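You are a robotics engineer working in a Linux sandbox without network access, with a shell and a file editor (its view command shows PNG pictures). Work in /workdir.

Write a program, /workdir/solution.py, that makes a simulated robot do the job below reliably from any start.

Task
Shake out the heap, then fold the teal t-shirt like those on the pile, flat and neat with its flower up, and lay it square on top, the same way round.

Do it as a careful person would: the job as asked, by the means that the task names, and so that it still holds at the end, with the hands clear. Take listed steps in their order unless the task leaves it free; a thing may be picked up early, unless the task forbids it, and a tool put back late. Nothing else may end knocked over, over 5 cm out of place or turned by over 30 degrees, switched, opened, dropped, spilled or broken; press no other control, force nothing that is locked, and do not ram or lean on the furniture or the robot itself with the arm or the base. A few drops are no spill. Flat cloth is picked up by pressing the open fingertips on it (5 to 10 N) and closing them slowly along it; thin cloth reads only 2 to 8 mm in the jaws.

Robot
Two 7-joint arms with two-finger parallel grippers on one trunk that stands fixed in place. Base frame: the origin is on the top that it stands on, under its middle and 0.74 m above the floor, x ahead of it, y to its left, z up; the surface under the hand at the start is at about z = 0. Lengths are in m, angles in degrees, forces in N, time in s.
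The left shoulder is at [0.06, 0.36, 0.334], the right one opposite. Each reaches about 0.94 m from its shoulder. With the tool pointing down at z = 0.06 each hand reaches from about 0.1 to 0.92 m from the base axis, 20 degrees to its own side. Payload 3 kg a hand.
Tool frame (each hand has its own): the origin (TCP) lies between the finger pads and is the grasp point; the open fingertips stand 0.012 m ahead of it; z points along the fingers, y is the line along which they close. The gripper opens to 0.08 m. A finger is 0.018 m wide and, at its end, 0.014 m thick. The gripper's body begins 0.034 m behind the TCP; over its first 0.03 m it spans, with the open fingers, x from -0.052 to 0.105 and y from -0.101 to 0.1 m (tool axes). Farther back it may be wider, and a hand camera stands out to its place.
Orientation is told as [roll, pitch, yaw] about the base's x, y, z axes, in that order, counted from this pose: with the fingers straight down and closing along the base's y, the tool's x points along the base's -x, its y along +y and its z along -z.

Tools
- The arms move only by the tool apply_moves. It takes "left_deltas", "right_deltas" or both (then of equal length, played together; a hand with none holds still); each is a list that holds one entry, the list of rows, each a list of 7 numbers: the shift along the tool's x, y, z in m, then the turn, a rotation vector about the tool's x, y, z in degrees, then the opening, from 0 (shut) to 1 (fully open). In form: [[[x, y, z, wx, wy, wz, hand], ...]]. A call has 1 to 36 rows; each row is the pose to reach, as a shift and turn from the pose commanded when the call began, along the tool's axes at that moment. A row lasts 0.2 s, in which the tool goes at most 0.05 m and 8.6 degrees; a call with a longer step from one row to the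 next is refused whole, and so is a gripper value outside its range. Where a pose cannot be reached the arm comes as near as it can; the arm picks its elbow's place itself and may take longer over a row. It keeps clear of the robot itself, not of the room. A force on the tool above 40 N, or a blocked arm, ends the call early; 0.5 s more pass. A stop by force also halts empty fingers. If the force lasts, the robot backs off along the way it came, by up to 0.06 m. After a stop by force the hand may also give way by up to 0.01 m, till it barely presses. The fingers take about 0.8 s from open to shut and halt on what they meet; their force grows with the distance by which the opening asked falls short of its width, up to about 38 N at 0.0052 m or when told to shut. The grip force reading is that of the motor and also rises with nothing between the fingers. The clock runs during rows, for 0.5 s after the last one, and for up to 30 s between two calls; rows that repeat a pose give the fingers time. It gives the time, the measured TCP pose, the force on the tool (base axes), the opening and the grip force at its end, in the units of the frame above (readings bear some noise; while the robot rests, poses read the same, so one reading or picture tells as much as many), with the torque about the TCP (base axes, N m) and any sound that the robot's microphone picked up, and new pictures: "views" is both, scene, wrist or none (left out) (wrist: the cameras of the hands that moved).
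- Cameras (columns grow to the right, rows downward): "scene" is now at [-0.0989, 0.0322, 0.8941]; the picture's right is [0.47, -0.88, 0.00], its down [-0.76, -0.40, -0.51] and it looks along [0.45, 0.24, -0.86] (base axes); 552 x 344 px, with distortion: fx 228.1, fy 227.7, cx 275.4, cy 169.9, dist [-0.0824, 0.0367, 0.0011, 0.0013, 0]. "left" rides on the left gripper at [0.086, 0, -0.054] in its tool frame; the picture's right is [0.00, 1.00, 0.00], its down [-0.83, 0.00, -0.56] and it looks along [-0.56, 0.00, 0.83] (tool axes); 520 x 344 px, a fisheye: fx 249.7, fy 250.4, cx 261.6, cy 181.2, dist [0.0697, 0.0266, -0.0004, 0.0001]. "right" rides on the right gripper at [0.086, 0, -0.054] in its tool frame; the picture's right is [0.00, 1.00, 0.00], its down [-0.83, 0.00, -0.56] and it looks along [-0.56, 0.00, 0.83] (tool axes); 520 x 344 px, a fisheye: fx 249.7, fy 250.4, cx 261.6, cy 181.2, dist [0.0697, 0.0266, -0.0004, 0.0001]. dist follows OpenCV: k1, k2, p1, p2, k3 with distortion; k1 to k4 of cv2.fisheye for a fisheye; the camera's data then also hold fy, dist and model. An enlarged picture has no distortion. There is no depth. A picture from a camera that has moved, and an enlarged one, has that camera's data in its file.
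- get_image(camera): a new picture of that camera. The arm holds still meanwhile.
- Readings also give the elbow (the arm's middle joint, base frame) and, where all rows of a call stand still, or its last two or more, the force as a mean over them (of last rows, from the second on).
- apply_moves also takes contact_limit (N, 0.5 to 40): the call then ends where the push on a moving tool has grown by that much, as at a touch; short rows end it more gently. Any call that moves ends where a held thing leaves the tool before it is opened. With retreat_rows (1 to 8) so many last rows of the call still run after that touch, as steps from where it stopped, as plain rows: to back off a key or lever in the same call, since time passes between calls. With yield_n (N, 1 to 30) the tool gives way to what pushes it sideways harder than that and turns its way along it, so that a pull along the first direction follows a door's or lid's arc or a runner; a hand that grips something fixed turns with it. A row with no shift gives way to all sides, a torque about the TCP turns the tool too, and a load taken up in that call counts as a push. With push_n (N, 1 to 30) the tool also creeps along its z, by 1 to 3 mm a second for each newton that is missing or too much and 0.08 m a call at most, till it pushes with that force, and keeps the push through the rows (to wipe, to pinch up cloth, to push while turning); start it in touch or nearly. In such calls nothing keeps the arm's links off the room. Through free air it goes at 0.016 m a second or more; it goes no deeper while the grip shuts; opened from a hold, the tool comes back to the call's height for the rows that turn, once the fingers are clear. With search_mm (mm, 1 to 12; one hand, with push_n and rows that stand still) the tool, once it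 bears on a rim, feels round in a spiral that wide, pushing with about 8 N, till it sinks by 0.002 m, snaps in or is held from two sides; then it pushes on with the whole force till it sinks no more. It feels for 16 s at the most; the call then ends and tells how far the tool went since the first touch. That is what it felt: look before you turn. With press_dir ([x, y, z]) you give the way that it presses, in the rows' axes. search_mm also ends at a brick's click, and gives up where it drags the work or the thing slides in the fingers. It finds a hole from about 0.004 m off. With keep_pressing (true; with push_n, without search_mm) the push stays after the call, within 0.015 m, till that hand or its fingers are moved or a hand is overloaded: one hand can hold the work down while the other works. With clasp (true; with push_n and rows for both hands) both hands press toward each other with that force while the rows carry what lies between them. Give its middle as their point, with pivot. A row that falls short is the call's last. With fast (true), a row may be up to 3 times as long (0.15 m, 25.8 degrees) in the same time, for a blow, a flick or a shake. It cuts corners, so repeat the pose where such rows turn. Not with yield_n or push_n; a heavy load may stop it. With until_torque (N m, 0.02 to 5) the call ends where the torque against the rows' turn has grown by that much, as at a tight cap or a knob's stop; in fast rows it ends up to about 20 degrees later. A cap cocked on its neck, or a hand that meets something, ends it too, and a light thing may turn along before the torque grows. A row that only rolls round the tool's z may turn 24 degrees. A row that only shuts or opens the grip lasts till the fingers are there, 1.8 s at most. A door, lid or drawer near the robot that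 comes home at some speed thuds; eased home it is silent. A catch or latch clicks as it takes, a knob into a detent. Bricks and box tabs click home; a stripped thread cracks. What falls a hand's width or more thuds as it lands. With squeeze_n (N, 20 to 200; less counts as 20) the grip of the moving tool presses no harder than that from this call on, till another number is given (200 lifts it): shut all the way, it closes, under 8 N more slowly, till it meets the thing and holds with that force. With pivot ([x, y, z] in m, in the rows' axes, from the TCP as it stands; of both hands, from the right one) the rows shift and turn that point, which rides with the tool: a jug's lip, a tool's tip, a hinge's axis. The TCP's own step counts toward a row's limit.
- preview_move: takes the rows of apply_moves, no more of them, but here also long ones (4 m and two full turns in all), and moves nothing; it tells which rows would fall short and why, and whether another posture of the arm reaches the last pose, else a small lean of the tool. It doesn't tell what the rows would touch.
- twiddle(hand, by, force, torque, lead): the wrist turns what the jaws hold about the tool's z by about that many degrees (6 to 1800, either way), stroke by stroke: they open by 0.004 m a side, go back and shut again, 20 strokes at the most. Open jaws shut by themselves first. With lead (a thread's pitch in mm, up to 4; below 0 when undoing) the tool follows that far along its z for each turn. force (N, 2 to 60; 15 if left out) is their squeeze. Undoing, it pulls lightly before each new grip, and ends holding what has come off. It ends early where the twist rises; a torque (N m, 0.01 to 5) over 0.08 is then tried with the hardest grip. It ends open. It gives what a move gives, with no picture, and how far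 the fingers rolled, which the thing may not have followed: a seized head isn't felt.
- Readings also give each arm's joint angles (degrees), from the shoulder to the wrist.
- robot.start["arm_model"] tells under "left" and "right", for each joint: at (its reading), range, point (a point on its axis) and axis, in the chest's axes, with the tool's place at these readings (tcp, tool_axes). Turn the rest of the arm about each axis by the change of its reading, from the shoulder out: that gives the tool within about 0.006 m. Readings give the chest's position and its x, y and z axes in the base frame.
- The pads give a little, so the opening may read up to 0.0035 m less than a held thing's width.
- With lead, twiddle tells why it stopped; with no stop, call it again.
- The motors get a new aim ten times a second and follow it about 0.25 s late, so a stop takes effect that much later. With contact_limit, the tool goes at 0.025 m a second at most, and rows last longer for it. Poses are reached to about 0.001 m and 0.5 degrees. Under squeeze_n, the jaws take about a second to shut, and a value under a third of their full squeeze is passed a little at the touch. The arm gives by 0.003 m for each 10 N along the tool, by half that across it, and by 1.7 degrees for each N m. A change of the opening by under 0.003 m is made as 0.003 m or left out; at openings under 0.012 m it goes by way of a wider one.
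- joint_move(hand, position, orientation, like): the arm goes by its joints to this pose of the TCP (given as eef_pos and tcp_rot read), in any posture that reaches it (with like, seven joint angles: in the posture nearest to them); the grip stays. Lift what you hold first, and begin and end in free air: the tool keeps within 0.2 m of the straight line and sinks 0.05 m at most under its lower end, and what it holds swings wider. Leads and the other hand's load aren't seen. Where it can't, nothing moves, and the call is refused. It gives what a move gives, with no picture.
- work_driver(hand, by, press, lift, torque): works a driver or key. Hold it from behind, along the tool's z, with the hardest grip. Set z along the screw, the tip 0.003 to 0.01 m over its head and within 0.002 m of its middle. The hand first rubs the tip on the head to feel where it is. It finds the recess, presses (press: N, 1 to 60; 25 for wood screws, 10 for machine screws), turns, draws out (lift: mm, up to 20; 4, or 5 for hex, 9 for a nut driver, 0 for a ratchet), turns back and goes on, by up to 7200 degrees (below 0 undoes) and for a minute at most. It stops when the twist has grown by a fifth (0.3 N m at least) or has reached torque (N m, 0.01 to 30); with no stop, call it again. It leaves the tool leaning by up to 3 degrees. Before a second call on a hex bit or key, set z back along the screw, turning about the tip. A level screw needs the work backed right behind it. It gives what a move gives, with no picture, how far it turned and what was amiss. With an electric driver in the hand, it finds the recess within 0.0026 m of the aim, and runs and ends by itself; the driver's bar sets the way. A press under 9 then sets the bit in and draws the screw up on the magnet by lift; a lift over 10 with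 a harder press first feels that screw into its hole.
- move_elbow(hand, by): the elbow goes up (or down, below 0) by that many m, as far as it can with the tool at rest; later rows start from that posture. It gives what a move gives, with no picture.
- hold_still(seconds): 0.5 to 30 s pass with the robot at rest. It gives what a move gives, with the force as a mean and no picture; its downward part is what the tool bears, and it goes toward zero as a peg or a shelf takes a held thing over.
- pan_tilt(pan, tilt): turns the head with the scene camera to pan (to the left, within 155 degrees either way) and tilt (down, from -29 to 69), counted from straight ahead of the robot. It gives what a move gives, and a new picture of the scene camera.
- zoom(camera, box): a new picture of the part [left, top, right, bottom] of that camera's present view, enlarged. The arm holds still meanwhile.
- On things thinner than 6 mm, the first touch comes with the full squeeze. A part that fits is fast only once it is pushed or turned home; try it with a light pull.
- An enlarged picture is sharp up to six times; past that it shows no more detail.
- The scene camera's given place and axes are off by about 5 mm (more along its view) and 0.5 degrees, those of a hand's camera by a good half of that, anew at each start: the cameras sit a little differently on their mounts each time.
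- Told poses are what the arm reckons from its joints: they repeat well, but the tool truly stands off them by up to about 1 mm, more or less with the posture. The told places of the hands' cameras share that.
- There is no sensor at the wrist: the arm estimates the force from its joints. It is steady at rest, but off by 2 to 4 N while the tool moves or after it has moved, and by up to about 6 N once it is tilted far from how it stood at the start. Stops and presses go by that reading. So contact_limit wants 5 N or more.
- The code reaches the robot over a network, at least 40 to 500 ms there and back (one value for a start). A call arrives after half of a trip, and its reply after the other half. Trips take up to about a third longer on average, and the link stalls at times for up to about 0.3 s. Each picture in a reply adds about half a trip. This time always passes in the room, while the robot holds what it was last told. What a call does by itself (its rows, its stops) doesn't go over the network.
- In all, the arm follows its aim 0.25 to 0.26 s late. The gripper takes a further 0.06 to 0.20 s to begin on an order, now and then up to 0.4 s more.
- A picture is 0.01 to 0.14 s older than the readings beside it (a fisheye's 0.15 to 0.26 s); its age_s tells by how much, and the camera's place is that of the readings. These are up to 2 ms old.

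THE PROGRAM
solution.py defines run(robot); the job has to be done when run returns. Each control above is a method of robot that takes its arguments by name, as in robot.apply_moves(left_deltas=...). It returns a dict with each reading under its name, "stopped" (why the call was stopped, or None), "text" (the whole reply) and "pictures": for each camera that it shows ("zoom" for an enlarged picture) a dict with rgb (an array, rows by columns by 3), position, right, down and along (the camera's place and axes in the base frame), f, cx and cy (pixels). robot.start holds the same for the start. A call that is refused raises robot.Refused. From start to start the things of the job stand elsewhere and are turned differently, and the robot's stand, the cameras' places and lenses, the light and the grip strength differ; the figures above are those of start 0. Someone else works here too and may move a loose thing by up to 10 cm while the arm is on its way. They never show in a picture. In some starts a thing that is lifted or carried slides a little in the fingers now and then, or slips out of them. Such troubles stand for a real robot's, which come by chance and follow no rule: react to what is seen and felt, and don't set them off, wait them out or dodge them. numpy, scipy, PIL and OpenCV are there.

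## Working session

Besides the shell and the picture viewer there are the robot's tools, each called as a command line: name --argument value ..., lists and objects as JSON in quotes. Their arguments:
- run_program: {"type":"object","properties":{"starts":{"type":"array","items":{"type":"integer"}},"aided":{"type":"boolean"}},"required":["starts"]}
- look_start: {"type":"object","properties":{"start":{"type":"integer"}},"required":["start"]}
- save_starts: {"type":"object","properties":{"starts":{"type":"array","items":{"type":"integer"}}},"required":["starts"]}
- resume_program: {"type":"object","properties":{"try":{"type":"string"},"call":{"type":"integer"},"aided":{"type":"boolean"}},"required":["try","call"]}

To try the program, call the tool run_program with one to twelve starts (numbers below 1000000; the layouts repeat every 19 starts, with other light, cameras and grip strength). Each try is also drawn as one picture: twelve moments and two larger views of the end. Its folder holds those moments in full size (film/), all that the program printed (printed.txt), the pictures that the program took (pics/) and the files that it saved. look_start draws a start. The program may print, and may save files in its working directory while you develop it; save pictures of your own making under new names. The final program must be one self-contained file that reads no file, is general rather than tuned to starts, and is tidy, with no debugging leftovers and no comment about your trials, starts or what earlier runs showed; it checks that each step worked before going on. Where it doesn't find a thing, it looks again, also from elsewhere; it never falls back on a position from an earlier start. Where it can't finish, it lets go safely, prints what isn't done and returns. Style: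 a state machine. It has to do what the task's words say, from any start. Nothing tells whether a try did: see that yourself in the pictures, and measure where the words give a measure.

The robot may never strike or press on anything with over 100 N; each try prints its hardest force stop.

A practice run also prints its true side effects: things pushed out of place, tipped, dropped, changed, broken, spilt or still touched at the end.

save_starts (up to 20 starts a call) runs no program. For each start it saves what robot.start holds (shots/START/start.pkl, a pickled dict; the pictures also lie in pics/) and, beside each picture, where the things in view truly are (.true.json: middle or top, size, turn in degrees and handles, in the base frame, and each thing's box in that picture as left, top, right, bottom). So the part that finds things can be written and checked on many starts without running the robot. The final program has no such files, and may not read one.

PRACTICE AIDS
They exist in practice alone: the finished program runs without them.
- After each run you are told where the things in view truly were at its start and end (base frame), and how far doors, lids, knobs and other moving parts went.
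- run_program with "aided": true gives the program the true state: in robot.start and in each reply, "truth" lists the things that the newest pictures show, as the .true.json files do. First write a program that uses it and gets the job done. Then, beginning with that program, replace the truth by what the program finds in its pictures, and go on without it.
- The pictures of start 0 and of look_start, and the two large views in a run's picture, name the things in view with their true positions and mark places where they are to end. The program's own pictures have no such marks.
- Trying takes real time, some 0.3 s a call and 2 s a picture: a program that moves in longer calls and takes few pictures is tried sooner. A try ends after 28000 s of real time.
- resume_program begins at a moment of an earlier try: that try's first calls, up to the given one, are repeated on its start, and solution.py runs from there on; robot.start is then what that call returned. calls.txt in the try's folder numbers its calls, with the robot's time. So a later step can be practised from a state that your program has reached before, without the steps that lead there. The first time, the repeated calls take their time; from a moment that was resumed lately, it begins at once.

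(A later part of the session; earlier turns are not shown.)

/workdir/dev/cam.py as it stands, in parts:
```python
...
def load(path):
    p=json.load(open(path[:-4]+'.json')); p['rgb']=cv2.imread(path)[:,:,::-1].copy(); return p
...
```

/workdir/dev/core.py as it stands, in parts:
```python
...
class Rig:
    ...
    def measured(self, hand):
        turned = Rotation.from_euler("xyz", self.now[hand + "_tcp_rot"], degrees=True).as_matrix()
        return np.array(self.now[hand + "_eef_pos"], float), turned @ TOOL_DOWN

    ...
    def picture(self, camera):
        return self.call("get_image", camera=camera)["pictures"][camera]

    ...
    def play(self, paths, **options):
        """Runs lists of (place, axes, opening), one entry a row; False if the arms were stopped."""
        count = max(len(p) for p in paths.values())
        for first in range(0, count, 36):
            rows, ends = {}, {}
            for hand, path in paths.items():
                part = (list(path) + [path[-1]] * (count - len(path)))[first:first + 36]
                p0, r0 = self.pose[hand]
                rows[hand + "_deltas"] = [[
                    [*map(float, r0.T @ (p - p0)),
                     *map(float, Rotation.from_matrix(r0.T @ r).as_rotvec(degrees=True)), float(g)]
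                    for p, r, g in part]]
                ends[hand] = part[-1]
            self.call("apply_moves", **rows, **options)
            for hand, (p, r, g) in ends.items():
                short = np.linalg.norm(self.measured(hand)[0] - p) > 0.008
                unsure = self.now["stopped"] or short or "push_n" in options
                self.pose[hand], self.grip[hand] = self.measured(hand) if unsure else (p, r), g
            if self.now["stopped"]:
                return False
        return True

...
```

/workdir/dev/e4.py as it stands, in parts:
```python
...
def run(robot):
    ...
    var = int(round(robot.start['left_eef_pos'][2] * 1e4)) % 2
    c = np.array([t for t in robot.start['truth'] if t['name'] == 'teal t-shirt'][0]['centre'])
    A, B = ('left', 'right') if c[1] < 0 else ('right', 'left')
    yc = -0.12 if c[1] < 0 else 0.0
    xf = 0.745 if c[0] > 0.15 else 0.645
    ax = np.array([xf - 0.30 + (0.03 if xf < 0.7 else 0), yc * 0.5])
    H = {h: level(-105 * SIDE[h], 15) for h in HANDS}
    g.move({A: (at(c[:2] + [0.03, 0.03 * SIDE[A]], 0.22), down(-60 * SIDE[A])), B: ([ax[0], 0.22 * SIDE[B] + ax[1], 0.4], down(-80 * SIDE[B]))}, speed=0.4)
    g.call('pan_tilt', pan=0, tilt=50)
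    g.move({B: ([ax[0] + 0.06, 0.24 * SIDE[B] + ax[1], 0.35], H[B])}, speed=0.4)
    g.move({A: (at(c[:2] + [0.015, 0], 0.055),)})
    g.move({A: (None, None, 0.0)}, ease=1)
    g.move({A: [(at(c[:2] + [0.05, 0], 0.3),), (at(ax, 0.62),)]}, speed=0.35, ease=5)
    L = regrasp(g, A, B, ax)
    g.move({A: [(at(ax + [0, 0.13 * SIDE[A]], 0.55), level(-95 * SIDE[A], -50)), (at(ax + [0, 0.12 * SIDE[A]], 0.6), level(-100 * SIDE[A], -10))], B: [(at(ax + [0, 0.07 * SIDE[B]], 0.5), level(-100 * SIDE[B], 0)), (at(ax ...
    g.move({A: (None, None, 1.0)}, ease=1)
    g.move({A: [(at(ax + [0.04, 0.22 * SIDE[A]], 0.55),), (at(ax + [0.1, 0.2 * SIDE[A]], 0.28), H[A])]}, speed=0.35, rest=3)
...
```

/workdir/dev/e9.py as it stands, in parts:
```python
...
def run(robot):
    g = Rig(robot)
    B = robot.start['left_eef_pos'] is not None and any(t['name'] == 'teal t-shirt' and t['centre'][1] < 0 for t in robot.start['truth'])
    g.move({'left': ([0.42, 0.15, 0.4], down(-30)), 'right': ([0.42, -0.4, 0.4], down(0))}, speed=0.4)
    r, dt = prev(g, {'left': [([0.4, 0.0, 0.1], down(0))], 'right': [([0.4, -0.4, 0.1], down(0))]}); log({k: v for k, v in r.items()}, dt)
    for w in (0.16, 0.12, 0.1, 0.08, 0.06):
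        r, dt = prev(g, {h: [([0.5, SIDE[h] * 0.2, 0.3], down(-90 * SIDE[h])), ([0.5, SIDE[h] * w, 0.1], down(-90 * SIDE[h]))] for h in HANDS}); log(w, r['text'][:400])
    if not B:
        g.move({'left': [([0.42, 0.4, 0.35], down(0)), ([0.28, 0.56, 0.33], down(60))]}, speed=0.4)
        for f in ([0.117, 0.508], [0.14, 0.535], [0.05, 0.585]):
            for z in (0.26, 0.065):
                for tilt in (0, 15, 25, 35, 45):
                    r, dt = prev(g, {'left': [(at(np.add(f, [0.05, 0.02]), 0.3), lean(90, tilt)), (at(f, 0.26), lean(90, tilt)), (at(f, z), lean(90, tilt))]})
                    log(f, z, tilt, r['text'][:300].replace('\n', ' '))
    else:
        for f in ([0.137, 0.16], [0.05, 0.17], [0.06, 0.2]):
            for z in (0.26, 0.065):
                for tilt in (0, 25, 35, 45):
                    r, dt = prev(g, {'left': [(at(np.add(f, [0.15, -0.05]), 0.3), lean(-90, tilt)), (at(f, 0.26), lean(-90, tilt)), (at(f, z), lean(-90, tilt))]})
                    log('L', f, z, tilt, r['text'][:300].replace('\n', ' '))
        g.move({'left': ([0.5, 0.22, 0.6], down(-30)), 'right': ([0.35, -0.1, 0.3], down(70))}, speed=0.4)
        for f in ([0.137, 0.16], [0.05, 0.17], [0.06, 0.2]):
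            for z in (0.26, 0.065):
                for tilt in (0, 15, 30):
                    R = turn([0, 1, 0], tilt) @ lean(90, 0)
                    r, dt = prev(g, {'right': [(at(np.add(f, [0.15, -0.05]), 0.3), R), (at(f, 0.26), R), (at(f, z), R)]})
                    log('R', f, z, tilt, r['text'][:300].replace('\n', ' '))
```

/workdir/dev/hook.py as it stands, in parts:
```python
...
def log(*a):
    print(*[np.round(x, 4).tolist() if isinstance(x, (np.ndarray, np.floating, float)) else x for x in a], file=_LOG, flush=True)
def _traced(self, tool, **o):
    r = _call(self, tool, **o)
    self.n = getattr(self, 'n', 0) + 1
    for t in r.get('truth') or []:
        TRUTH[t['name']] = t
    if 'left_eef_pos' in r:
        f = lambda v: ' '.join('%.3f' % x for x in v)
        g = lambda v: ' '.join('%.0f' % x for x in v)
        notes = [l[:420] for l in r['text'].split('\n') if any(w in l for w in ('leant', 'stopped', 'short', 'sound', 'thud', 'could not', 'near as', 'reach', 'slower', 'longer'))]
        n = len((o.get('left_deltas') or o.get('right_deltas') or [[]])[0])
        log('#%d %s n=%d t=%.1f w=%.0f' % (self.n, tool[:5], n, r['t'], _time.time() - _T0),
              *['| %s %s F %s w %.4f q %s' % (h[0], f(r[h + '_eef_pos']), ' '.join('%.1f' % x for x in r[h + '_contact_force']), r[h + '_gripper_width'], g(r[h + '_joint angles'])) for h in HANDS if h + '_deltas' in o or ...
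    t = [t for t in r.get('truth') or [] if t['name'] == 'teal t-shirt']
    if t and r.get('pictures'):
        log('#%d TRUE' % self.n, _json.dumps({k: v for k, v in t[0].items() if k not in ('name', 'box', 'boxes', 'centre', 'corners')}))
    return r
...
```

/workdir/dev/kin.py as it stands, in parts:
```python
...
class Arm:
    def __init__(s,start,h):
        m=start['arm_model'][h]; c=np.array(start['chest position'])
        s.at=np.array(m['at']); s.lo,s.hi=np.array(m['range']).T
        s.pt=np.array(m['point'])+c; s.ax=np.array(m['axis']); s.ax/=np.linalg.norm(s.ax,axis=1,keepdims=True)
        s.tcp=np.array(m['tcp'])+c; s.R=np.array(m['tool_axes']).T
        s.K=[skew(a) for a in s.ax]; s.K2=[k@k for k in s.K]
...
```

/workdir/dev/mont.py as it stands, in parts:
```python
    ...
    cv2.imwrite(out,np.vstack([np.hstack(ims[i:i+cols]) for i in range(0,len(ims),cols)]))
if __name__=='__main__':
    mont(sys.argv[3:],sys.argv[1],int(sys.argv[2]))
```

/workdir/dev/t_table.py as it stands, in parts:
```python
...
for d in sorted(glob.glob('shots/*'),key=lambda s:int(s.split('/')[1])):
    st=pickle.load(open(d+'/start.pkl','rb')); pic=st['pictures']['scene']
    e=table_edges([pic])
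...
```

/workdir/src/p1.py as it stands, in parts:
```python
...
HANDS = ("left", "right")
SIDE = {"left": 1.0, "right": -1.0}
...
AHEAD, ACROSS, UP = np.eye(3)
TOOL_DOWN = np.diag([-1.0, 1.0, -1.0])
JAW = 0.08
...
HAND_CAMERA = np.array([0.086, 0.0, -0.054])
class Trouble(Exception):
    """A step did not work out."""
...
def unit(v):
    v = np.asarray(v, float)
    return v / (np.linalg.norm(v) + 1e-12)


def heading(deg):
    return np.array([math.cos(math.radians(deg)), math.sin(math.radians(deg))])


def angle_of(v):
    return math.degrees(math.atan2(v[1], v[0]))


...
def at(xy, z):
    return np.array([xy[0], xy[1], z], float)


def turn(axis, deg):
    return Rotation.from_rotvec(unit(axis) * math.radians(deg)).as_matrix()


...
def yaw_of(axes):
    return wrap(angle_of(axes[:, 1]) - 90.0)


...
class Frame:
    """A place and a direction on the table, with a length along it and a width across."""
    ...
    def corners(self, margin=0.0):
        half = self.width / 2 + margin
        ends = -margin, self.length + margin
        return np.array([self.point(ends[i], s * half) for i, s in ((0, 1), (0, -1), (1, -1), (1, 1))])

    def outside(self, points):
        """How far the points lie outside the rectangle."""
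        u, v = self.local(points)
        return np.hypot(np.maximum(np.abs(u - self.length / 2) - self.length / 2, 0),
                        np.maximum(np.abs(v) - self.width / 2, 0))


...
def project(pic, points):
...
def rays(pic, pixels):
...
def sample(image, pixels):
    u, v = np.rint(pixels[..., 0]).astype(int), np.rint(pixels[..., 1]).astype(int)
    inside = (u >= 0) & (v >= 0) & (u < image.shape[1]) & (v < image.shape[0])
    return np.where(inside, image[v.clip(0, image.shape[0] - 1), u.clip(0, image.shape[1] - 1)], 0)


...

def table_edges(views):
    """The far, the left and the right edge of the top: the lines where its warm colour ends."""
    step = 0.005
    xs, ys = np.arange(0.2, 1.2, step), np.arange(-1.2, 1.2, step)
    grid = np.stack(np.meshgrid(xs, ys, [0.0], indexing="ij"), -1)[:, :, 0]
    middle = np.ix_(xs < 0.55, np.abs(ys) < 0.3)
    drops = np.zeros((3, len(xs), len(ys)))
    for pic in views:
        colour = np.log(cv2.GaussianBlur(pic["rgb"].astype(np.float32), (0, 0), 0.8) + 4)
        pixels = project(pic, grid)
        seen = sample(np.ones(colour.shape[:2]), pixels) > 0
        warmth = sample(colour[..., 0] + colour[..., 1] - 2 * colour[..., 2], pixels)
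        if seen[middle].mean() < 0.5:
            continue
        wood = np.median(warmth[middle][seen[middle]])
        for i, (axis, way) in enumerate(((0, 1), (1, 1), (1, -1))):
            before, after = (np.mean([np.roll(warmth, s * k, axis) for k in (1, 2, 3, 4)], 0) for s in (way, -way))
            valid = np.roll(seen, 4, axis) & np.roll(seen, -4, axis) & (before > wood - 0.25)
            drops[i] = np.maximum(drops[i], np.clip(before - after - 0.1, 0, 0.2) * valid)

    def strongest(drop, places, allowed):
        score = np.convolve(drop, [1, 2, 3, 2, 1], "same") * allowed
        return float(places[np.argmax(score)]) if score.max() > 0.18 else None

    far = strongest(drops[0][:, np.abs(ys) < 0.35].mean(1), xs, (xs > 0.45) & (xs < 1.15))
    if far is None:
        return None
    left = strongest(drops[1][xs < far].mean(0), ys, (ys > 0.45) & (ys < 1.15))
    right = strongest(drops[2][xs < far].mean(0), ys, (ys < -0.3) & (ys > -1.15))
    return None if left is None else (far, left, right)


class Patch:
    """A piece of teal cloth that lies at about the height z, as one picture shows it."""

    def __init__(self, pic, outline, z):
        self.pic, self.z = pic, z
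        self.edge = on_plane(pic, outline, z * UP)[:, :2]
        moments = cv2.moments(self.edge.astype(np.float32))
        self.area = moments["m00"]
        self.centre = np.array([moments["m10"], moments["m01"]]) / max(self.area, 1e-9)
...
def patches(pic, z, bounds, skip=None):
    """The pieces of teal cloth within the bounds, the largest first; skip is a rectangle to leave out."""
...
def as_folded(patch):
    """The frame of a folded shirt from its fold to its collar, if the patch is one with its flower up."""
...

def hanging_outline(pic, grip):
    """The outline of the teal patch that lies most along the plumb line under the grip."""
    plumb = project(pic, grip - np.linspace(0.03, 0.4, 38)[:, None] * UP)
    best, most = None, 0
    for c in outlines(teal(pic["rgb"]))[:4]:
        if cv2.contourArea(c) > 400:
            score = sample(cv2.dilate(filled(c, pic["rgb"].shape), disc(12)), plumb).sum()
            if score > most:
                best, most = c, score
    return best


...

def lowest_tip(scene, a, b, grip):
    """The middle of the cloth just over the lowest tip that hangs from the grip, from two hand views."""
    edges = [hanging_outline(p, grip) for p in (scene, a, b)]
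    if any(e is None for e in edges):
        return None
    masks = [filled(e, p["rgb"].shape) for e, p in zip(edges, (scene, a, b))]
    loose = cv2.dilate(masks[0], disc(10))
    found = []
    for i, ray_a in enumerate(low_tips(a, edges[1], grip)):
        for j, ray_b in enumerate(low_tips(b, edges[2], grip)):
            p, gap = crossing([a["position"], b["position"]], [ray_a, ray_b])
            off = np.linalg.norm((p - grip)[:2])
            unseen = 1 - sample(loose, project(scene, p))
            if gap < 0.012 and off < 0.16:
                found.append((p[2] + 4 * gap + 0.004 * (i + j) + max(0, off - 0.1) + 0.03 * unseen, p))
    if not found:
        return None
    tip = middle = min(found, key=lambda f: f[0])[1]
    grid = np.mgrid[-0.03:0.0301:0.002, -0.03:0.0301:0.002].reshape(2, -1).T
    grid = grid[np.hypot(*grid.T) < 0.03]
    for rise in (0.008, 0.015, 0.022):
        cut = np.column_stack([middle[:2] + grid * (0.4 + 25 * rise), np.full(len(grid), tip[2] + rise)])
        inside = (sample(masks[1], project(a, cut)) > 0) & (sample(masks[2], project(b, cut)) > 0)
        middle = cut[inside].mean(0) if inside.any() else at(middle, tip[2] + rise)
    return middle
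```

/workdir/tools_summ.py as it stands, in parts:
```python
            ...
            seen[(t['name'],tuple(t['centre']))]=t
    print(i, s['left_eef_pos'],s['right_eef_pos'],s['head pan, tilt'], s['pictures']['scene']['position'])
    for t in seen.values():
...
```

```bash
cd /workdir; python3 - <<'P'
s=open('src/p1.py').read()
a=s.index('def table_edges'); b=s.index('class Patch')
s=s[:a]+'''def table_edges(views):
    """The far and the left edge of the top, each None if unseen: the lines where its warm colour ends."""
    xs, ys = np.arange(0.2, 1.2, 0.005), np.arange(-0.35, 1.2, 0.005)
    grid = np.stack(np.meshgrid(xs, ys, [0.0], indexing="ij"), -1)[:, :, 0]
    middle = np.ix_(xs < 0.55, ys < 0.3)
    drops = np.zeros((2, len(xs), len(ys)))
    for pic in views:
        colour = np.log(cv2.GaussianBlur(pic["rgb"].astype(np.float32), (0, 0), 0.8) + 4)
        pixels = project(pic, grid)
        seen = sample(np.ones(colour.shape[:2]), pixels) > 0
        warmth = sample(colour[..., 0] + colour[..., 1] - 2 * colour[..., 2], pixels)
        if seen[middle].mean() < 0.3:
            continue
        wood = np.median(warmth[middle][seen[middle]])
        for axis in (0, 1):
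            before, after = (np.mean([np.roll(warmth, s * k, axis) for k in (1, 2, 3, 4)], 0) for s in (1, -1))
            valid = np.roll(seen, 4, axis) & np.roll(seen, -4, axis) & (before > wood - 0.25)
            drops[axis] = np.maximum(drops[axis], np.clip(before - after - 0.1, 0, 0.2) * valid)

    def strongest(drop, places):
        score = np.convolve(drop, [1, 2, 3, 2, 1], "same") * (places > 0.45) * (places < 1.15)
        return float(places[np.argmax(score)]) if score.max() > 0.18 else None

    far = strongest(drops[0][:, ys < 0.35].mean(1), xs)
    return far, far and strongest(drops[1][xs < far].mean(0), ys)


'''+s[b:]
open('src/p1.py','w').write(s)
P
cat > src/p2.py <<'EOF'


# ---------------------------------------------------------------- the arms and the room

# Balls round an upright arm: link, then ahead of its base, toward the other arm, up, and radius.
HULL = np.array([
    (0, 0, 0, 0.05, 0.09), (0, 0, 0, 0.15, 0.07), (1, 0, 0, 0.24, 0.06), (1, 0, -0.07, 0.334, 0.062),
    (2, 0, 0.07, 0.334, 0.062), (2, 0, 0, 0.45, 0.06), (2, 0, 0, 0.52, 0.06), (3, 0, 0, 0.58, 0.058),
    (3, 0.082, 0.055, 0.65, 0.058), (4, 0.082, -0.055, 0.65, 0.058), (4, 0, 0, 0.73, 0.06),
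    (5, 0, 0, 0.81, 0.058), (5, 0, 0.045, 0.86, 0.05), (5, 0, 0.08, 0.91, 0.035), (5, 0, 0.09, 0.97, 0.035),
    (5, 0, 0.075, 1.034, 0.052), (6, 0, 0, 1.034, 0.05), (6, -0.088, 0, 0.995, 0.05),
    (6, -0.088, 0, 1.05, 0.05), (7, -0.088, 0, 1.11, 0.047), (7, -0.088, 0.075, 1.175, 0.031),
    (7, -0.088, -0.075, 1.175, 0.031), (7, -0.088, 0.028, 1.173, 0.033), (7, -0.088, -0.028, 1.173, 0.033),
    (7, -0.002, 0, 1.18, 0.025)])
LINK, RADIUS = HULL[:, 0].astype(int), HULL[:, 4]
TRUNK, WRIST = LINK <= 2, HULL[:, 3] > 0.95
MAST = np.array([(0.04, 0, 0.0, 0.045)] + [(-0.02 - 0.1 * z, 0, z, 0.035) for z in np.arange(0.05, 0.9, 0.08)])


def gap(a, radii_a, b, radii_b):
    """The least room between two sets of balls."""
    distance = np.linalg.norm(a[..., :, None, :] - b[..., None, :, :], axis=-1)
    return (distance - radii_a[:, None] - radii_b).min((-2, -1))


class Arm:
    """A kinematic model of one arm that works on many postures at once."""

    def __init__(self, start, hand):
        model = start["arm_model"][hand]
        chest, axes = np.array(start["chest position"]), np.array(start["chest axes"])
        self.zero = np.array(model["at"], float)
        self.low, self.high = np.array(model["range"], float).T
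        self.points = chest + np.array(model["point"]) @ axes
        self.spins = np.array([unit(a) for a in np.array(model["axis"]) @ axes])
        self.cross = [np.cross(np.eye(3), a) for a in self.spins]
        self.tcp, self.tool = chest + np.array(model["tcp"]) @ axes, (np.array(model["tool_axes"]) @ axes).T
        self.shoulder = self.points[0, :2]
        turns, shifts = self.links(np.zeros((1, 7)))
        upright = HULL[:, 1:4] * [1, -SIDE[hand], 1] + at(self.shoulder, 0.0)
        self.hull = np.einsum("bji,bj->bi", turns[0, LINK], upright - shifts[0, LINK])

    def links(self, q):
        angles = np.radians(q - self.zero)[..., None, None]
        turns, shifts = [np.tile(np.eye(3), (len(q), 1, 1))], [np.zeros((len(q), 3))]
        for i, k in enumerate(self.cross):
            pivot = turns[-1] @ self.points[i] + shifts[-1]
            turns.append(turns[-1] @ (np.eye(3) + np.sin(angles[:, i]) * k + (1 - np.cos(angles[:, i])) * (k @ k)))
            shifts.append(pivot - turns[-1] @ self.points[i])
        return np.stack(turns, 1), np.stack(shifts, 1)

    def balls(self, q):
        turns, shifts = self.links(q)
        return np.einsum("nbij,bj->nbi", turns[:, LINK], self.hull) + shifts[:, LINK]

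    def solve(self, q, places, axes, rounds=5):
        """The postures nearest to q that reach the poses, and by how much they fall short."""
        for left in range(rounds, -1, -1):
            turns, shifts = self.links(q)
            tcp = turns[:, 7] @ self.tcp + shifts[:, 7]
            twist = Rotation.from_matrix(axes @ (turns[:, 7] @ self.tool).transpose(0, 2, 1)).as_rotvec()
            error = np.hstack([places - tcp, 0.3 * twist])
            if left == 0 or np.abs(error).max() < 0.001:
                return q, np.linalg.norm(error, axis=1)
            spins = np.einsum("nkij,kj->nki", turns[:, :7], self.spins)
            pivots = np.einsum("nkij,kj->nki", turns[:, :7], self.points) + shifts[:, :7]
            jacobian = np.concatenate([np.cross(spins, tcp[:, None] - pivots), 0.3 * spins], -1)
            for _ in range(2):
                square = jacobian.transpose(0, 2, 1) @ jacobian + 1e-4 * np.eye(6)
                step = np.degrees(jacobian @ np.linalg.solve(square, error[..., None]))[..., 0]
                jacobian[((q <= self.low + 1) & (step < 0)) | ((q >= self.high - 1) & (step > 0))] = 0
            step *= np.minimum(1, 20 / (np.abs(step).max(1, keepdims=True) + 1e-9))
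            q = np.clip(q + step, self.low + 1, self.high - 1)


@dataclass
class Room:
    """What the arms have to keep off: walls at the far and the left edge, a sill, the top, the pile."""

    far: float = math.inf
    left: float = math.inf
    pile: Frame = None
    pile_top: float = 0.0

    def bounds(self):
        return Frame(np.array([-0.12, self.left - 0.8]), AHEAD[:2], self.far + 0.12, 1.6)

    def to_walls(self, balls):
        x, y, z = np.moveaxis(balls, -1, 0)
        sill = np.hypot(np.maximum(self.far - 0.055 - x, 0), np.maximum(np.abs(z - 0.171) - 0.016, 0))
        return (np.minimum(np.minimum(self.far - x, self.left - y), sill) - RADIUS).min(-1)

    def to_ground(self, balls):
        room = balls[..., 2]
        if self.pile:
            room = np.minimum(room, np.hypot(self.pile.outside(balls), np.maximum(room - self.pile_top, 0)))
        return (room - RADIUS)[..., ~TRUNK].min(-1)


class Rig:
    """The two arms: tracks their poses, vets ways for them and turns those into rows.

    A way is a list of (place, axes, opening) in the base frame, where None or a missing entry
    keeps the value before; the hands pass the points of their ways in step.
    """

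    def __init__(self, robot):
        self.robot = robot
        self.now = robot.start
        self.room = Room()
        self.arms = {h: Arm(robot.start, h) for h in HANDS}
        self.pose = {h: self.measured(h) for h in HANDS}
        self.grip = {h: 1.0 if self.width(h) > 0.015 else 0.0 for h in HANDS}

    def measured(self, hand):
        turned = Rotation.from_euler("xyz", self.now[hand + "_tcp_rot"], degrees=True).as_matrix()
        return np.array(self.now[hand + "_eef_pos"], float), turned @ TOOL_DOWN

    def place(self, hand):
        return self.pose[hand][0].copy()

    def axes(self, hand):
        return self.pose[hand][1]

    def joints(self, hand):
        return np.array(self.now[hand + "_joint angles"], float)

    def width(self, hand):
        return self.now[hand + "_gripper_width"]

    def holds(self, hand):
        return self.grip[hand] == 0.0 and self.width(hand) > 0.0008

    def call(self, tool, **options):
        try:
            reply = getattr(self.robot, tool)(**options)
        except self.robot.Refused as refusal:
            raise Trouble(f"{tool} was refused ({refusal})") from refusal
        if "left_eef_pos" in reply:
            self.now = reply
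        return reply

    def picture(self, camera):
        return self.call("get_image", camera=camera)["pictures"][camera]

    def head_view(self, pan, tilt):
        return self.call("pan_tilt", pan=float(pan), tilt=float(tilt))["pictures"]["scene"]

    def close_view(self):
        return self.call("zoom", camera="scene", box=[76, 0, 476, 280])["pictures"]["zoom"]

    def knots(self, hand, way, count):
        knots = [(*self.pose[hand], self.grip[hand])]
        for point in list(way) + [()] * (count - len(way)):
            knots.append(tuple(o if n is None else n for o, n in zip(knots[-1], (*point, None, None, None))))
        return knots

    def rehearse(self, offers):
        """For each hand and each of its ways: the hull along it, the room that it has, and its strain."""
        count = max(len(way) for ways in offers.values() for way in ways)
        tracks, steps = {}, np.ones(count)
        for hand in HANDS:
            knots = [self.knots(hand, way, count) for way in offers.get(hand, [[]])]
            places, axes = (np.array([[k[i] for k in way] for way in knots], float) for i in (0, 1))
            spins = Rotation.from_matrix((axes[:, :-1].swapaxes(2, 3) @ axes[:, 1:]).reshape(-1, 3, 3))
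            spins = spins.as_rotvec().reshape(len(knots), count, 3)
            tracks[hand] = places, axes, spins
            steps = np.max([steps, np.linalg.norm(np.diff(places, axis=1), axis=2).max(0) / 0.06,
                            np.linalg.norm(spins, axis=2).max(0) / 0.35], 0)
        results = {}
        for hand, (places, axes, spins) in tracks.items():
            arm, q = self.arms[hand], np.tile(self.joints(hand), (len(places), 1))
            postures, misses = [], []
            for i, n in enumerate(np.ceil(steps).astype(int)):
                for s in np.arange(1, n + 1) / n:
                    q, miss = arm.solve(q, (1 - s) * places[:, i] + s * places[:, i + 1],
                                        axes[:, i] @ Rotation.from_rotvec(s * spins[:, i]).as_matrix())
                    postures.append(q)
                    misses.append(miss)
            q = np.stack(postures, 1)
            balls = arm.balls(q.reshape(-1, 7)).reshape(len(q), -1, len(HULL), 3)
            room = np.min([self.room.to_walls(balls) - 0.015,
                           gap(balls[:, :, WRIST], RADIUS[WRIST], balls[:, :, TRUNK], RADIUS[TRUNK]) - 0.02,
                           gap(balls[:, :, WRIST], RADIUS[WRIST], MAST[:, :3], MAST[:, 3]) - 0.01,
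                           3 * self.room.to_ground(balls), 0.05 - 15 * np.stack(misses, 1)], 0).min(1)
            travel = np.minimum(q - arm.low, arm.high - q).min((1, 2))
            results[hand] = balls, room, 2 * np.maximum(12 - travel, 0)
        return results

    def choose(self, offers):
        """Of the (cost, way) offered for each hand, the cheapest ways that leave room; None if there are none."""
        results = self.rehearse({h: [way for _, way in o] for h, o in offers.items()})
        shortlist = {}
        for hand, (_, room, strain) in results.items():
            if hand in offers:
                cost = np.array([c for c, _ in offers[hand]]) + strain + 600 * np.maximum(0.02 - room, 0)
                shortlist[hand] = [(cost[i], i) for i in np.argsort(cost) if room[i] >= 0][:40]
            else:
                shortlist[hand] = [(0.0, 0)]
        best, least = None, math.inf
        for (cost_l, i), (cost_r, j) in sorted(itertools.product(*shortlist.values()), key=lambda p: p[0][0] + p[1][0]):
            if cost_l + cost_r >= least:
                break
            room = gap(results["left"][0][i], RADIUS, results["right"][0][j], RADIUS).min() - 0.03
            cost = cost_l + cost_r + 600 * max(0.025 - room, 0)
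            if room >= 0 and cost < least:
                best, least = {"left": i, "right": j}, cost
        return best and {h: offers[h][best[h]][1] for h in offers}

    def safe(self, ways):
        results = self.rehearse({h: [way] for h, way in ways.items()})
        between = gap(results["left"][0][0], RADIUS, results["right"][0][0], RADIUS).min()
        return between > 0.012 and all(results[h][1][0] > -0.015 for h in ways)

    def rows(self, ways, speed, ease):
        """The poses along the ways, one for each row, with gentler ends for a greater ease."""
        count = max(len(way) for way in ways.values())
        knots = {h: self.knots(h, way, count) for h, way in ways.items()}
        spins = {h: [Rotation.from_matrix(a[1].T @ b[1]).as_rotvec() for a, b in zip(k, k[1:])] for h, k in knots.items()}
        times = np.cumsum([0.0] + [
            max(max(0.2, np.linalg.norm(np.subtract(k[i + 1][0], k[i][0])) / (0.2 * speed),
                    np.linalg.norm(spins[h][i]) / (0.2 * max(0.72, 2.9 * speed))) for h, k in knots.items())
            for i in range(count)])
        steps = math.ceil(times[-1])
        paths = {h: [] for h in ways}
        for t in np.cumsum(np.convolve(np.full(steps, times[-1] / steps), np.full(ease, 1 / ease))):
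            i = min(int(np.searchsorted(times, t, "right")) - 1, count - 1)
            s = min(1.0, (t - times[i]) / (times[i + 1] - times[i]))
            for h, k in knots.items():
                paths[h].append((np.add(k[i][0], s * np.subtract(k[i + 1][0], k[i][0])),
                                 k[i][1] @ Rotation.from_rotvec(s * spins[h][i]).as_matrix(), k[i + 1][2]))
        return paths

    def play(self, paths, **options):
        """Runs equally long lists of poses, one a row, and checks that the hands arrive with their loads."""
        loaded = [h for h, path in paths.items() if self.holds(h) and path[-1][2] == 0.0]
        for first in range(0, len(next(iter(paths.values()))), 36):
            parts = {h: path[first:first + 36] for h, path in paths.items()}
            rows = {}
            for hand, part in parts.items():
                p0, r0 = self.pose[hand]
                rows[hand + "_deltas"] = [[
                    [*map(float, r0.T @ (p - p0)), *map(float, Rotation.from_matrix(r0.T @ r).as_rotvec(degrees=True)),
                     float(opening)] for p, r, opening in part]]
            stopped = self.call("apply_moves", **rows, **options)["stopped"]
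            pressed, astray = "push_n" in options, []
            for hand, part in parts.items():
                p, r, self.grip[hand] = part[-1]
                off = np.linalg.norm(self.measured(hand)[0] - p)
                self.pose[hand] = self.measured(hand) if stopped or pressed or off > 0.008 else (p, r)
                if off > 0.03 and not pressed:
                    astray.append(hand)
            if stopped:
                raise Trouble(f"a move was stopped ({stopped})")
            if astray:
                raise Trouble(f"the {astray[0]} hand did not get to its place")
            if not all(self.holds(h) for h in loaded):
                raise Trouble("the shirt slipped out of the fingers")

    def move(self, ways, speed=0.245, ease=2, rest=0, **options):
        if not self.safe(ways):
            raise Trouble("there is no room for a move")
        if speed > 0.245:
            options["fast"] = True
        self.play({h: p + p[-1:] * rest for h, p in self.rows(ways, speed, ease).items()}, **options)

    def set_jaws(self, hands, opening):
        self.play({h: [(*self.pose[h], opening / JAW)] for h in hands})

    def settle_posture(self, hand):
        """Brings an arm whose elbow has wandered back to its upright posture, with the tool where it is."""
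        place, axes = self.pose[hand]
        azimuth = -SIDE[hand] * angle_of(place[:2] - self.arms[hand].shoulder)
        seed = np.array([[azimuth, -25.0, 0.0, 140.0, 0.0, 65.0, azimuth]])
        upright = self.arms[hand].solve(seed, place[None], axes[None], 20)[0][0]
        if np.abs(upright - self.joints(hand)).max() > 15:
            angles = Rotation.from_matrix(axes @ TOOL_DOWN).as_euler("xyz", degrees=True)
            self.call("joint_move", hand=hand, position=place.tolist(), orientation=angles.tolist(), like=upright.tolist())
            self.pose[hand] = self.measured(hand)
EOF
cat > dev/t_arm.py <<'EOF'
import pickle
exec(open('src/p1.py').read()+open('src/p2.py').read())
st=pickle.load(open('shots/8/start.pkl','rb'))
for h,q in (('left',[-28,-65,15,174,58,106,53]),('left',[-5,-64,-4,172,49,92,66]),('right',[7,-66,-14,173,42,84,73]),('right',[58,20,20,144,-22,18,38]),('left',[18,-16,15,154,116,93,40]),('right',[10,22,32,156,-41,21,2])):
    a=Arm(st,h); q=np.array([q],float); b=a.balls(q)[0]; T,S=a.links(q)
    print(h,np.round(T[0,7]@a.tcp+S[0,7],3),gap(b[WRIST],RADIUS[WRIST],b[TRUNK],RADIUS[TRUNK]),gap(b[WRIST],RADIUS[WRIST],MAST[:,:3],MAST[:,3]),Room(0.645,0.845).to_walls(b))
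EOF
python3 dev/t_arm.py; grep -h "out of reach" runs/006_start8/printed.txt | cut -c150-700; for s in 5 10 12 17; do echo == $s; grep -v TRUE runs/006_start$s/printed.txt | cut -c1-330 | tail -22; done
```

```text
left [0.248 0.227 0.327] 0.0036515081611040168 0.31312406922571845 0.28192109244486707
left [0.254 0.225 0.36 ] 0.04583373503946661 0.316837894489585 0.2768395477953576
right [ 0.255 -0.227  0.36 ] 0.05997229308911514 0.3186091584189723 0.2756558633339796
right [0.124 0.093 0.057] 0.20214044740102527 0.027305618413450174 0.37112669104274476
left [ 0.319 -0.037  0.417] 0.2023432254528837 0.2576111650192293 0.20647732480319794
right [ 0.262 -0.099  0.015] 0.10287534847326843 0.11723630336358702 0.2294309507159271
8 -65 16 174 58 106 52 left hand out of reach, approached as far as the arm can: row 2 (row 2: the arm would meet the robot's body; short by 0.023 m and 0.0 degrees) right hand out of reach, approached as far as the arm can: row 2 (row 2: the arm would meet the robot's body; short by 0.023 m and 0.0 degrees)
== 5
#13 apply t=28.8 w=499 | l 0.445 -0.000 0.749 F 2.3 -2.2 -0.3 w 0.0033 q 9 -15 12 95 71 84 102 | r 0.446 -0.120 0.600 F 2.2 2.2 -3.3 w 0.0081 q 27 -26 -17 127 73 85 79
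#14 apply t=30.4 w=519 | r 0.445 -0.120 0.600 F 2.6 2.4 -1.1 w 0.0795 q 27 -26 -17 127 73 85 79
#15 apply t=32.9 w=537 | r 0.545 -0.200 0.280 F 2.6 0.6 -1.2 w 0.0795 q 19 32 -29 119 88 126 32
#17 apply t=34.2 w=551 | r 0.543 -0.178 0.178 F 2.5 1.9 -0.4 w 0.0795 q 18 45 -25 113 89 126 24
#18 apply t=35.5 w=562 | r 0.442 -0.177 0.178 F 4.5 1.9 -1.8 w 0.0795 q 22 37 -27 132 82 124 12
TIP 0.22752600227788145 None true 2 [ 0.39  -0.038  0.297]
#21 apply t=37.0 w=580 | r 0.543 -0.177 0.177 F 0.7 1.4 -1.1 w 0.0795 q 18 45 -25 113 89 126 24
#22 apply t=38.2 w=590 | r 0.443 -0.177 0.178 F 3.2 1.9 -1.1 w 0.0795 q 22 37 -28 132 82 124 13
TIP 0.22752464697755848 None true 2 [ 0.389 -0.037  0.297]
#25 apply t=39.7 w=602 | r 0.543 -0.177 0.174 F 1.6 1.1 -1.9 w 0.0795 q 18 46 -25 113 89 126 24
#26 apply t=40.9 w=613 | r 0.443 -0.177 0.173 F 3.7 2.0 -1.6 w 0.0795 q 23 38 -28 131 83 124 12
TIP 0.22313464067370514 None true 2 [ 0.389 -0.038  0.297]
Traceback (most recent call last):
  File "solution.py", line 345, in run
    L = regrasp(g, A, B, ax)
  File "solution.py", line 310, in regrasp
    raise RuntimeError('no grasp')
RuntimeError: no grasp
== 10
#13 apply t=33.6 w=529 | l 0.445 0.060 0.602 F 1.3 -3.2 0.7 w 0.0070 q 26 -23 -9 126 79 80 79 | r 0.445 -0.058 0.749 F 0.0 1.4 -7.3 w 0.0031 q 6 -18 7 98 72 91 100
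#14 apply t=35.9 w=568 | l 0.445 0.060 0.602 F 1.5 -0.2 -2.1 w 0.0799 q 26 -23 -9 126 79 80 79
#15 apply t=38.9 w=594 | l 0.545 0.140 0.280 F 1.2 -0.3 -0.9 w 0.0799 q 17 29 -19 120 90 118 33
#17 apply t=41.3 w=617 | l 0.543 0.117 0.171 F 2.2 0.1 -0.9 w 0.0799 q 18 44 -17 114 92 118 24
#18 apply t=43.2 w=634 | l 0.442 0.117 0.170 F 3.0 0.6 -1.9 w 0.0799 q 22 35 -18 132 88 116 14
TIP 0.2201062317570015 None true 2 [ 0.427 -0.012  0.305]
#21 apply t=46.6 w=661 | l 0.543 0.117 0.176 F 0.3 0.2 -3.1 w 0.0799 q 18 43 -17 114 92 118 25
#22 apply t=48.5 w=673 | l 0.442 0.117 0.175 F 3.3 -0.4 -2.3 w 0.0799 q 22 34 -18 132 88 116 14
TIP 0.225557812874303 None true 2 [ 0.427 -0.011  0.305]
#25 apply t=52.0 w=693 | l 0.543 0.117 0.170 F 0.7 -0.6 -2.1 w 0.0799 q 18 44 -17 113 92 118 24
#26 apply t=53.9 w=704 | l 0.442 0.117 0.171 F 2.8 -0.1 -3.0 w 0.0799 q 22 35 -18 132 88 116 14
TIP 0.22013228820574604 None true 2 [ 0.427 -0.012  0.305]
Traceback (most recent call last):
  File "solution.py", line 345, in run
    L = regrasp(g, A, B, ax)
  File "solution.py", line 310, in regrasp
    raise RuntimeError('no grasp')
RuntimeError: no grasp
== 12
#13 apply t=26.7 w=446 | l 0.445 0.060 0.601 F 0.2 -1.1 2.2 w 0.0074 q 29 -24 -11 126 78 78 79 | r 0.445 -0.060 0.749 F 2.8 0.6 -2.1 w 0.0030 q 13 -18 2 98 70 89 100
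#14 apply t=28.1 w=474 | l 0.445 0.060 0.600 F -0.3 0.7 0.4 w 0.0800 q 29 -23 -11 126 78 79 79
#15 apply t=30.8 w=494 | l 0.545 0.140 0.280 F -1.2 3.1 -0.8 w 0.0800 q 21 30 -23 120 92 120 34
#17 apply t=32.1 w=505 | l 0.543 0.117 0.181 F -0.6 -0.3 1.5 w 0.0800 q 20 43 -19 114 93 119 25
#18 apply t=33.4 w=516 | l 0.442 0.117 0.181 F 1.6 0.7 2.0 w 0.0800 q 24 34 -21 133 89 118 15
TIP 0.23118511803494324 None true 2 [0.409 0.004 0.3  ]
#21 apply t=35.1 w=534 | l 0.543 0.117 0.176 F -2.0 1.8 -1.7 w 0.0800 q 21 44 -20 114 94 120 25
#22 apply t=36.4 w=549 | l 0.442 0.117 0.177 F 1.2 -0.2 0.1 w 0.0800 q 24 35 -21 132 89 118 14
TIP 0.22609728231200021 None true 2 [0.408 0.004 0.3  ]
#25 apply t=38.1 w=564 | l 0.543 0.117 0.176 F -0.4 0.1 -0.3 w 0.0800 q 21 44 -20 114 94 120 25
#26 apply t=39.4 w=574 | l 0.442 0.117 0.176 F 0.9 0.0 0.6 w 0.0800 q 24 35 -21 133 89 118 14
TIP 0.22609728231200021 None true 2 [0.408 0.004 0.3  ]
Traceback (most recent call last):
  File "solution.py", line 345, in run
    L = regrasp(g, A, B, ax)
  File "solution.py", line 310, in regrasp
    raise RuntimeError('no grasp')
RuntimeError: no grasp
== 17
#4 apply t=9.6 w=21 | r 0.127 0.109 0.055 F -0.9 -1.7 1.3 w 0.0801 q 60 22 19 141 -21 20 37
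#5 apply t=12.5 w=75 | r 0.127 0.108 0.055 F -1.0 -1.0 0.7 w 0.0070 q 59 22 19 141 -21 19 37
#6 apply t=15.9 w=158 | r 0.375 -0.001 0.621 F -1.4 -1.8 -0.8 w 0.0070 q 37 -9 10 85 2 103 -12
#8 apply t=17.4 w=201 | l 0.462 0.190 0.203 F -4.0 -1.6 5.1 w 0.0801 q -10 31 3 130 74 110 19 stopped in row 4 (left hand): the force on the tool passed its limit at 40 N (the readings are from after the stop); the commanded pose is now the measured one
#9 apply t=19.3 w=253 | l 0.373 0.179 0.164 F -4.9 -0.8 6.8 w 0.0801 q -9 30 3 142 70 106 8
TIP 0.2135517758787484 None true 3 [ 0.285 -0.023  0.358]
#12 apply t=20.7 w=301 | l 0.425 0.179 0.164 F -4.0 -1.0 6.4 w 0.0801 q -9 34 4 134 72 107 13 the left forearm leant on something, up to 47 N stopped in row 3 (left hand): the force on the tool passed its limit at 40 N (the readings are from after the stop); the commanded pose is now the measured one
#13 apply t=21.7 w=330 | l 0.373 0.177 0.163 F -3.8 -1.7 6.6 w 0.0801 q -10 30 4 142 71 106 8 the left forearm leant on something, up to 23 N
TIP 0.2135594862648995 None true 3 [ 0.285 -0.024  0.357]
#16 apply t=24.2 w=379 | l 0.413 0.179 0.165 F -2.0 -1.2 6.5 w 0.0801 q -10 33 4 136 71 107 13 the left forearm leant on something, up to 146 N stopped in row 3 (left hand): the arm was blocked (forearm on something outside); the commanded pose is now the measured one
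#17 apply t=25.2 w=397 | l 0.372 0.177 0.164 F -3.0 -1.8 6.4 w 0.0801 q -10 30 4 142 70 106 8
TIP 0.2135594862648995 None true 3 [ 0.286 -0.024  0.356]
Traceback (most recent call last):
  File "solution.py", line 340, in run
    L = regrasp(g, A, B, ax)
  File "solution.py", line 310, in regrasp
    raise RuntimeError('no grasp')
RuntimeError: no grasp
```

```bash
cd /workdir; cat > dev/mock.py <<'EOF'
"""Offline dry run: kinematic robot, painted pictures, scripted cloth."""
import sys,pickle,json,time
exec(open('src/p1.py').read()+open('src/p2.py').read()+open('src/p3.py').read())
PILES={0:(.163,.562,-17),1:None}
def dens(P,n=12):
    P=np.array(P,float); return np.vstack([np.linspace(a,b,n,endpoint=False) for a,b in zip(P,np.roll(P,-1,0))])
def shirt_poly(tuck):
    t=[(0.27,0.18),(0.36,0.18)] if tuck else [(0.27,0.205),(0.33,0.24)]
    h=[(0,0.157),(0.26,0.157)]+t+[(0.39,0.135),(0.44,0.055),(0.425,0)]
    return h+[(u,-v) for u,v in h[-2::-1]]
class Refused(Exception): pass
class Mock:
    Refused=Refused
    def __init__(s,n,case):
        s.start=pickle.load(open(f'shots/{n}/start.pkl','rb')); s.case=case
        s.arms={h:Arm(s.start,h) for h in HANDS}; s.q={h:np.array([s.start[h+'_joint angles']]) for h in HANDS}
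        s.w={h:0.08 for h in HANDS}; s.t=0; s.head=s.start['head pan, tilt']
        T=json.load(open(f'shots/{n}/pics/000_scene.true.json'))['things']; c=np.array(T[0]['centre'][:2])
        s.far=0.645 if c[0]<0.15 else 0.745; s.left=0.545 if c[1]<0 else 0.845
        import glob
        p=[t for m in (n,n+19) for f in glob.glob(f'shots/{m}/pics/*.true.json') for t in json.load(open(f))['things'] if 'yaw' in t]
        if p: p=max(p,key=lambda t:t['centre'][2]); pc,pa=np.array(p['centre'][:2]),p['yaw']+90
        else:
            b=[as_folded(x) for x in patches(s.start['pictures']['scene'],0.04,Room(s.far,s.left).bounds())]; b=[x for x in b if x][0]; pc,pa=b.point(b.length/2),angle_of(b.along)
        s.pile=Frame(pc-0.106*heading(pa),heading(pa),0.212,0.178)
        s.cloth=[c+0.085*heading(a) for a in range(0,360,30)]; s.cmd={h:s.fk(h) for h in HANDS}
        s.worst={}; s.state=''; s.room=Room(s.far,s.left,s.pile,0.042); s.calls=0
    def fk(s,h):
        a=s.arms[h]; T,S=a.links(s.q[h]); return T[0,7]@a.tcp+S[0,7],T[0,7]@a.tool
    def reply(s,cams=()):
        s.calls+=1
        r={'t':s.t,'stopped':None,'text':'','pictures':{c:s.paint(c) for c in cams}}
        for h in HANDS:
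            p,R=s.fk(h); r[h+'_eef_pos']=p; r[h+'_tcp_rot']=Rotation.from_matrix(R@TOOL_DOWN).as_euler('xyz',degrees=True)
            r[h+'_gripper_width']=s.w[h]; r[h+'_joint angles']=s.q[h][0]
        return r
    def paint(s,cam):
        if cam in HANDS:
            pic=dict(s.start['pictures'][cam]); p,R=s.fk(cam)
            pic.update(position=p+R@HAND_CAMERA,right=R[:,1],down=R@[-.829,0,-.559],along=R@[-.559,0,.829])
        else:
            pic=dict(s.start['pictures']['scene']); pan,tilt=s.head; R=turn(UP,pan)@turn(ACROSS,tilt)
            pic.update(right=-R[:,1],down=-R[:,2],along=R[:,0])
        H,W=pic['rgb'].shape[:2]; im=np.full((H,W,3),(120,115,110),np.uint8)
        d=rays(pic,np.mgrid[:W,:H].reshape(2,-1).T); g=pic['position']-d*(pic['position'][2]/np.minimum(d[:,2:],-1e-6))
        im[((g[:,0]<s.far)&(g[:,0]>-.1)&(g[:,1]<s.left)&(g[:,1]>s.left-1.24)).reshape(W,H).T]=(160,125,85)
        def poly(P,z,c):
            P=np.insert(dens(P),2,z,axis=1)
            if ((P-pic['position'])@pic['along']).min()>0.03: cv2.fillPoly(im,[np.rint(project(pic,P)*8).astype(np.int32)],c,shift=3)
        if cam in HANDS or s.left<0.6:
            poly(s.pile.corners(),0.042,(40,130,140)); poly([s.pile.point(0.075)+0.035*heading(a) for a in range(0,360,30)],0.042,(230,230,220))
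        if s.cloth is not None: poly(s.cloth,0.006,(40,130,140))
        pic['rgb']=im; return pic
    def note(s):
        b={h:s.arms[h].balls(s.q[h])[0] for h in HANDS}
        v=dict(arms=gap(b['left'],RADIUS,b['right'],RADIUS),wall=min(s.room.to_walls(x) for x in b.values()),gnd=min(s.room.to_ground(x) for x in b.values()),own=min(gap(x[WRIST],RADIUS[WRIST],x[TRUNK],RADIUS[TRUNK]) for x in b.values()))
        w=s.worst.setdefault(s.state,{})
        for k in v: w[k]=min(w.get(k,9),v[k])
    def apply_moves(s,views=None,fast=False,push_n=None,**k):
        hs=[h for h in HANDS if h+'_deltas' in k]; n=len(k[hs[0]+'_deltas'][0]); assert n<=36
        base=dict(s.cmd)
        for i in range(n):
            for h in hs:
                row=k[h+'_deltas'][0][i]; assert 0<=row[6]<=1
                p=base[h][0]+base[h][1]@row[:3]; R=base[h][1]@Rotation.from_rotvec(row[3:6],degrees=True).as_matrix()
                f=3 if fast else 1
                if np.linalg.norm(p-s.cmd[h][0])>0.05*f or np.degrees(Rotation.from_matrix(R.T@s.cmd[h][1]).magnitude())>8.6*f: raise Refused('step')
                s.cmd[h]=p,R
                s.q[h],m=s.arms[h].solve(s.q[h],(p-(0.008*UP if push_n else 0))[None],R[None],8); s.w[h]=max(0.003,row[6]*JAW)
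                w=s.worst.setdefault(s.state,{}); w['miss']=min(w.get('miss',0),-m[0])
            s.note(); s.t+=0.2
        if push_n:
            for h in hs: s.cmd[h]=s.fk(h)
        s.t+=0.7
        return s.reply(hs if views else ())
    def get_image(s,camera): return s.reply([camera])
    def pan_tilt(s,pan,tilt): s.head=pan,tilt; return s.reply(['scene'])
    def zoom(s,camera,box): return {'pictures':{'zoom':s.paint('scene')}}
    def joint_move(s,hand,position,orientation,like):
        s.q[hand]=np.array([like]); s.cmd[hand]=s.fk(hand); s.t+=2; return s.reply()
def dry(n,case,verbose=False):
    m=Mock(n,case); job=Job(m); G=globals()
    G['hanging_outline']=lambda pic,grip: np.rint(project(pic,np.array([grip,grip-(0.47 if job.passes else 0.3)*UP,grip-0.1*ACROSS]))).astype(int)
    G['lowest_tip']=lambda sc,a,b,grip: grip+[-0.03,0.03*(-1)**n,-(0.43 if job.passes else 0.24)]
    job.flower_shows=lambda: case=='F'
    orig=job.let_go
    def let_go(hands,*a):
        L,R=[job.rig.place(h)[:2] for h in HANDS]; st=m.state
        if st=='spread_by_corners':
            k=1 if n%2 else -1; c=(L+R)/2; m.cloth=[c+[x,k*y] for x,y in ((-.01,.26),(.05,.2),(.18,.05),(.25,-.07),(.27,-.14),(.15,-.15),(.03,-.2),(-.01,-.26))]
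        elif st=='spread_by_sleeves':
            c=(L+R)/2; m.cloth=[c+p for p in ((-.01,.235),(.05,.2),(.06,.157),(.33,.157),(.33,-.157),(.06,-.157),(.05,-.2),(-.01,-.235))]
        elif st=='spread_by_hem':
            d=np.array([1.,0])*(1 if case=='F' else -1); m.f=Frame((L+R)/2-0.025*d,d); m.P=np.array(shirt_poly(n%2)); m.cloth=[m.f.point(*p) for p in m.P]
        elif st=='fold_side':
            sd=job.sides_left[0]; m.P[:,1]=sd*np.minimum(sd*m.P[:,1],job.crease(m.P[:,0])); m.cloth=[m.f.point(*p) for p in m.P]
        elif st=='fold_half':
            m.cloth=[m.f.point(*p) for p in ((.218,.085),(.42,.092),(.44,.05),(.44,-.05),(.42,-.092),(.218,-.085))]
        elif st=='carry': m.cloth=None
        if verbose: print('   release',st,[(h,np.round(job.rig.place(h),3).tolist(),round(yaw_of(job.rig.axes(h))),round(math.degrees(math.acos(min(1,-job.rig.axes(h)[2,2]))))) for h in hands])
        orig(hands,*a)
    job.let_go=let_go
    state=job.survey; out=[]
    while state:
        m.state=state.__name__; t=time.time(); t0=m.t
        try: state=state()
        except Trouble as e:
            import traceback
            print(n,case,'TROUBLE in',m.state,e,[f.name+':%d'%f.lineno for f in traceback.extract_tb(e.__traceback__)][1:]); return job,m
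        if verbose: print(m.state,'cpu %.1f sim %.0f'%(time.time()-t,m.t-t0),{k:round(float(v),3) for k,v in m.worst.get(m.state,{}).items()})
    print(n,case,'ok t=%.0f calls=%d middle=%.2f top=%.3f'%(m.t,m.calls,job.middle,job.room.pile_top),{k:(round(float(min(w[k] for w in m.worst.values())),3),min(m.worst,key=lambda s:m.worst[s][k])) for k in ('arms','wall','gnd','own','miss')})
    return job,m
if __name__=='__main__':
    ns=[int(a) for a in sys.argv[2:]]
    for n in ns:
        for case in sys.argv[1].replace('v',''): dry(n,case,'v' in sys.argv[1])
EOF
export OMP_NUM_THREADS=1; time python3 dev/mock.py Fv 3 2>&1 | tail -30
```

```text
survey cpu 1.0 sim 19 {'miss': -0.001, 'arms': 0.254, 'wall': 0.178, 'gnd': 0.286, 'own': 0.123}
grab cpu 0.6 sim 9 {'miss': -0.001, 'arms': 0.093, 'wall': 0.275, 'gnd': 0.09, 'own': 0.146}
hang cpu 0.1 sim 6 {'miss': -0.051, 'arms': 0.075, 'wall': 0.217, 'gnd': 0.106, 'own': 0.178}
take_lowest cpu 0.2 sim 7 {'miss': -0.001, 'arms': 0.156, 'wall': 0.059, 'gnd': 0.292, 'own': 0.211}
3 F TROUBLE in pass_over there is no room to change hands ['pass_over:1034', 'best:719']
real	0m2.616s
user	0m2.315s
sys	0m0.191s
```

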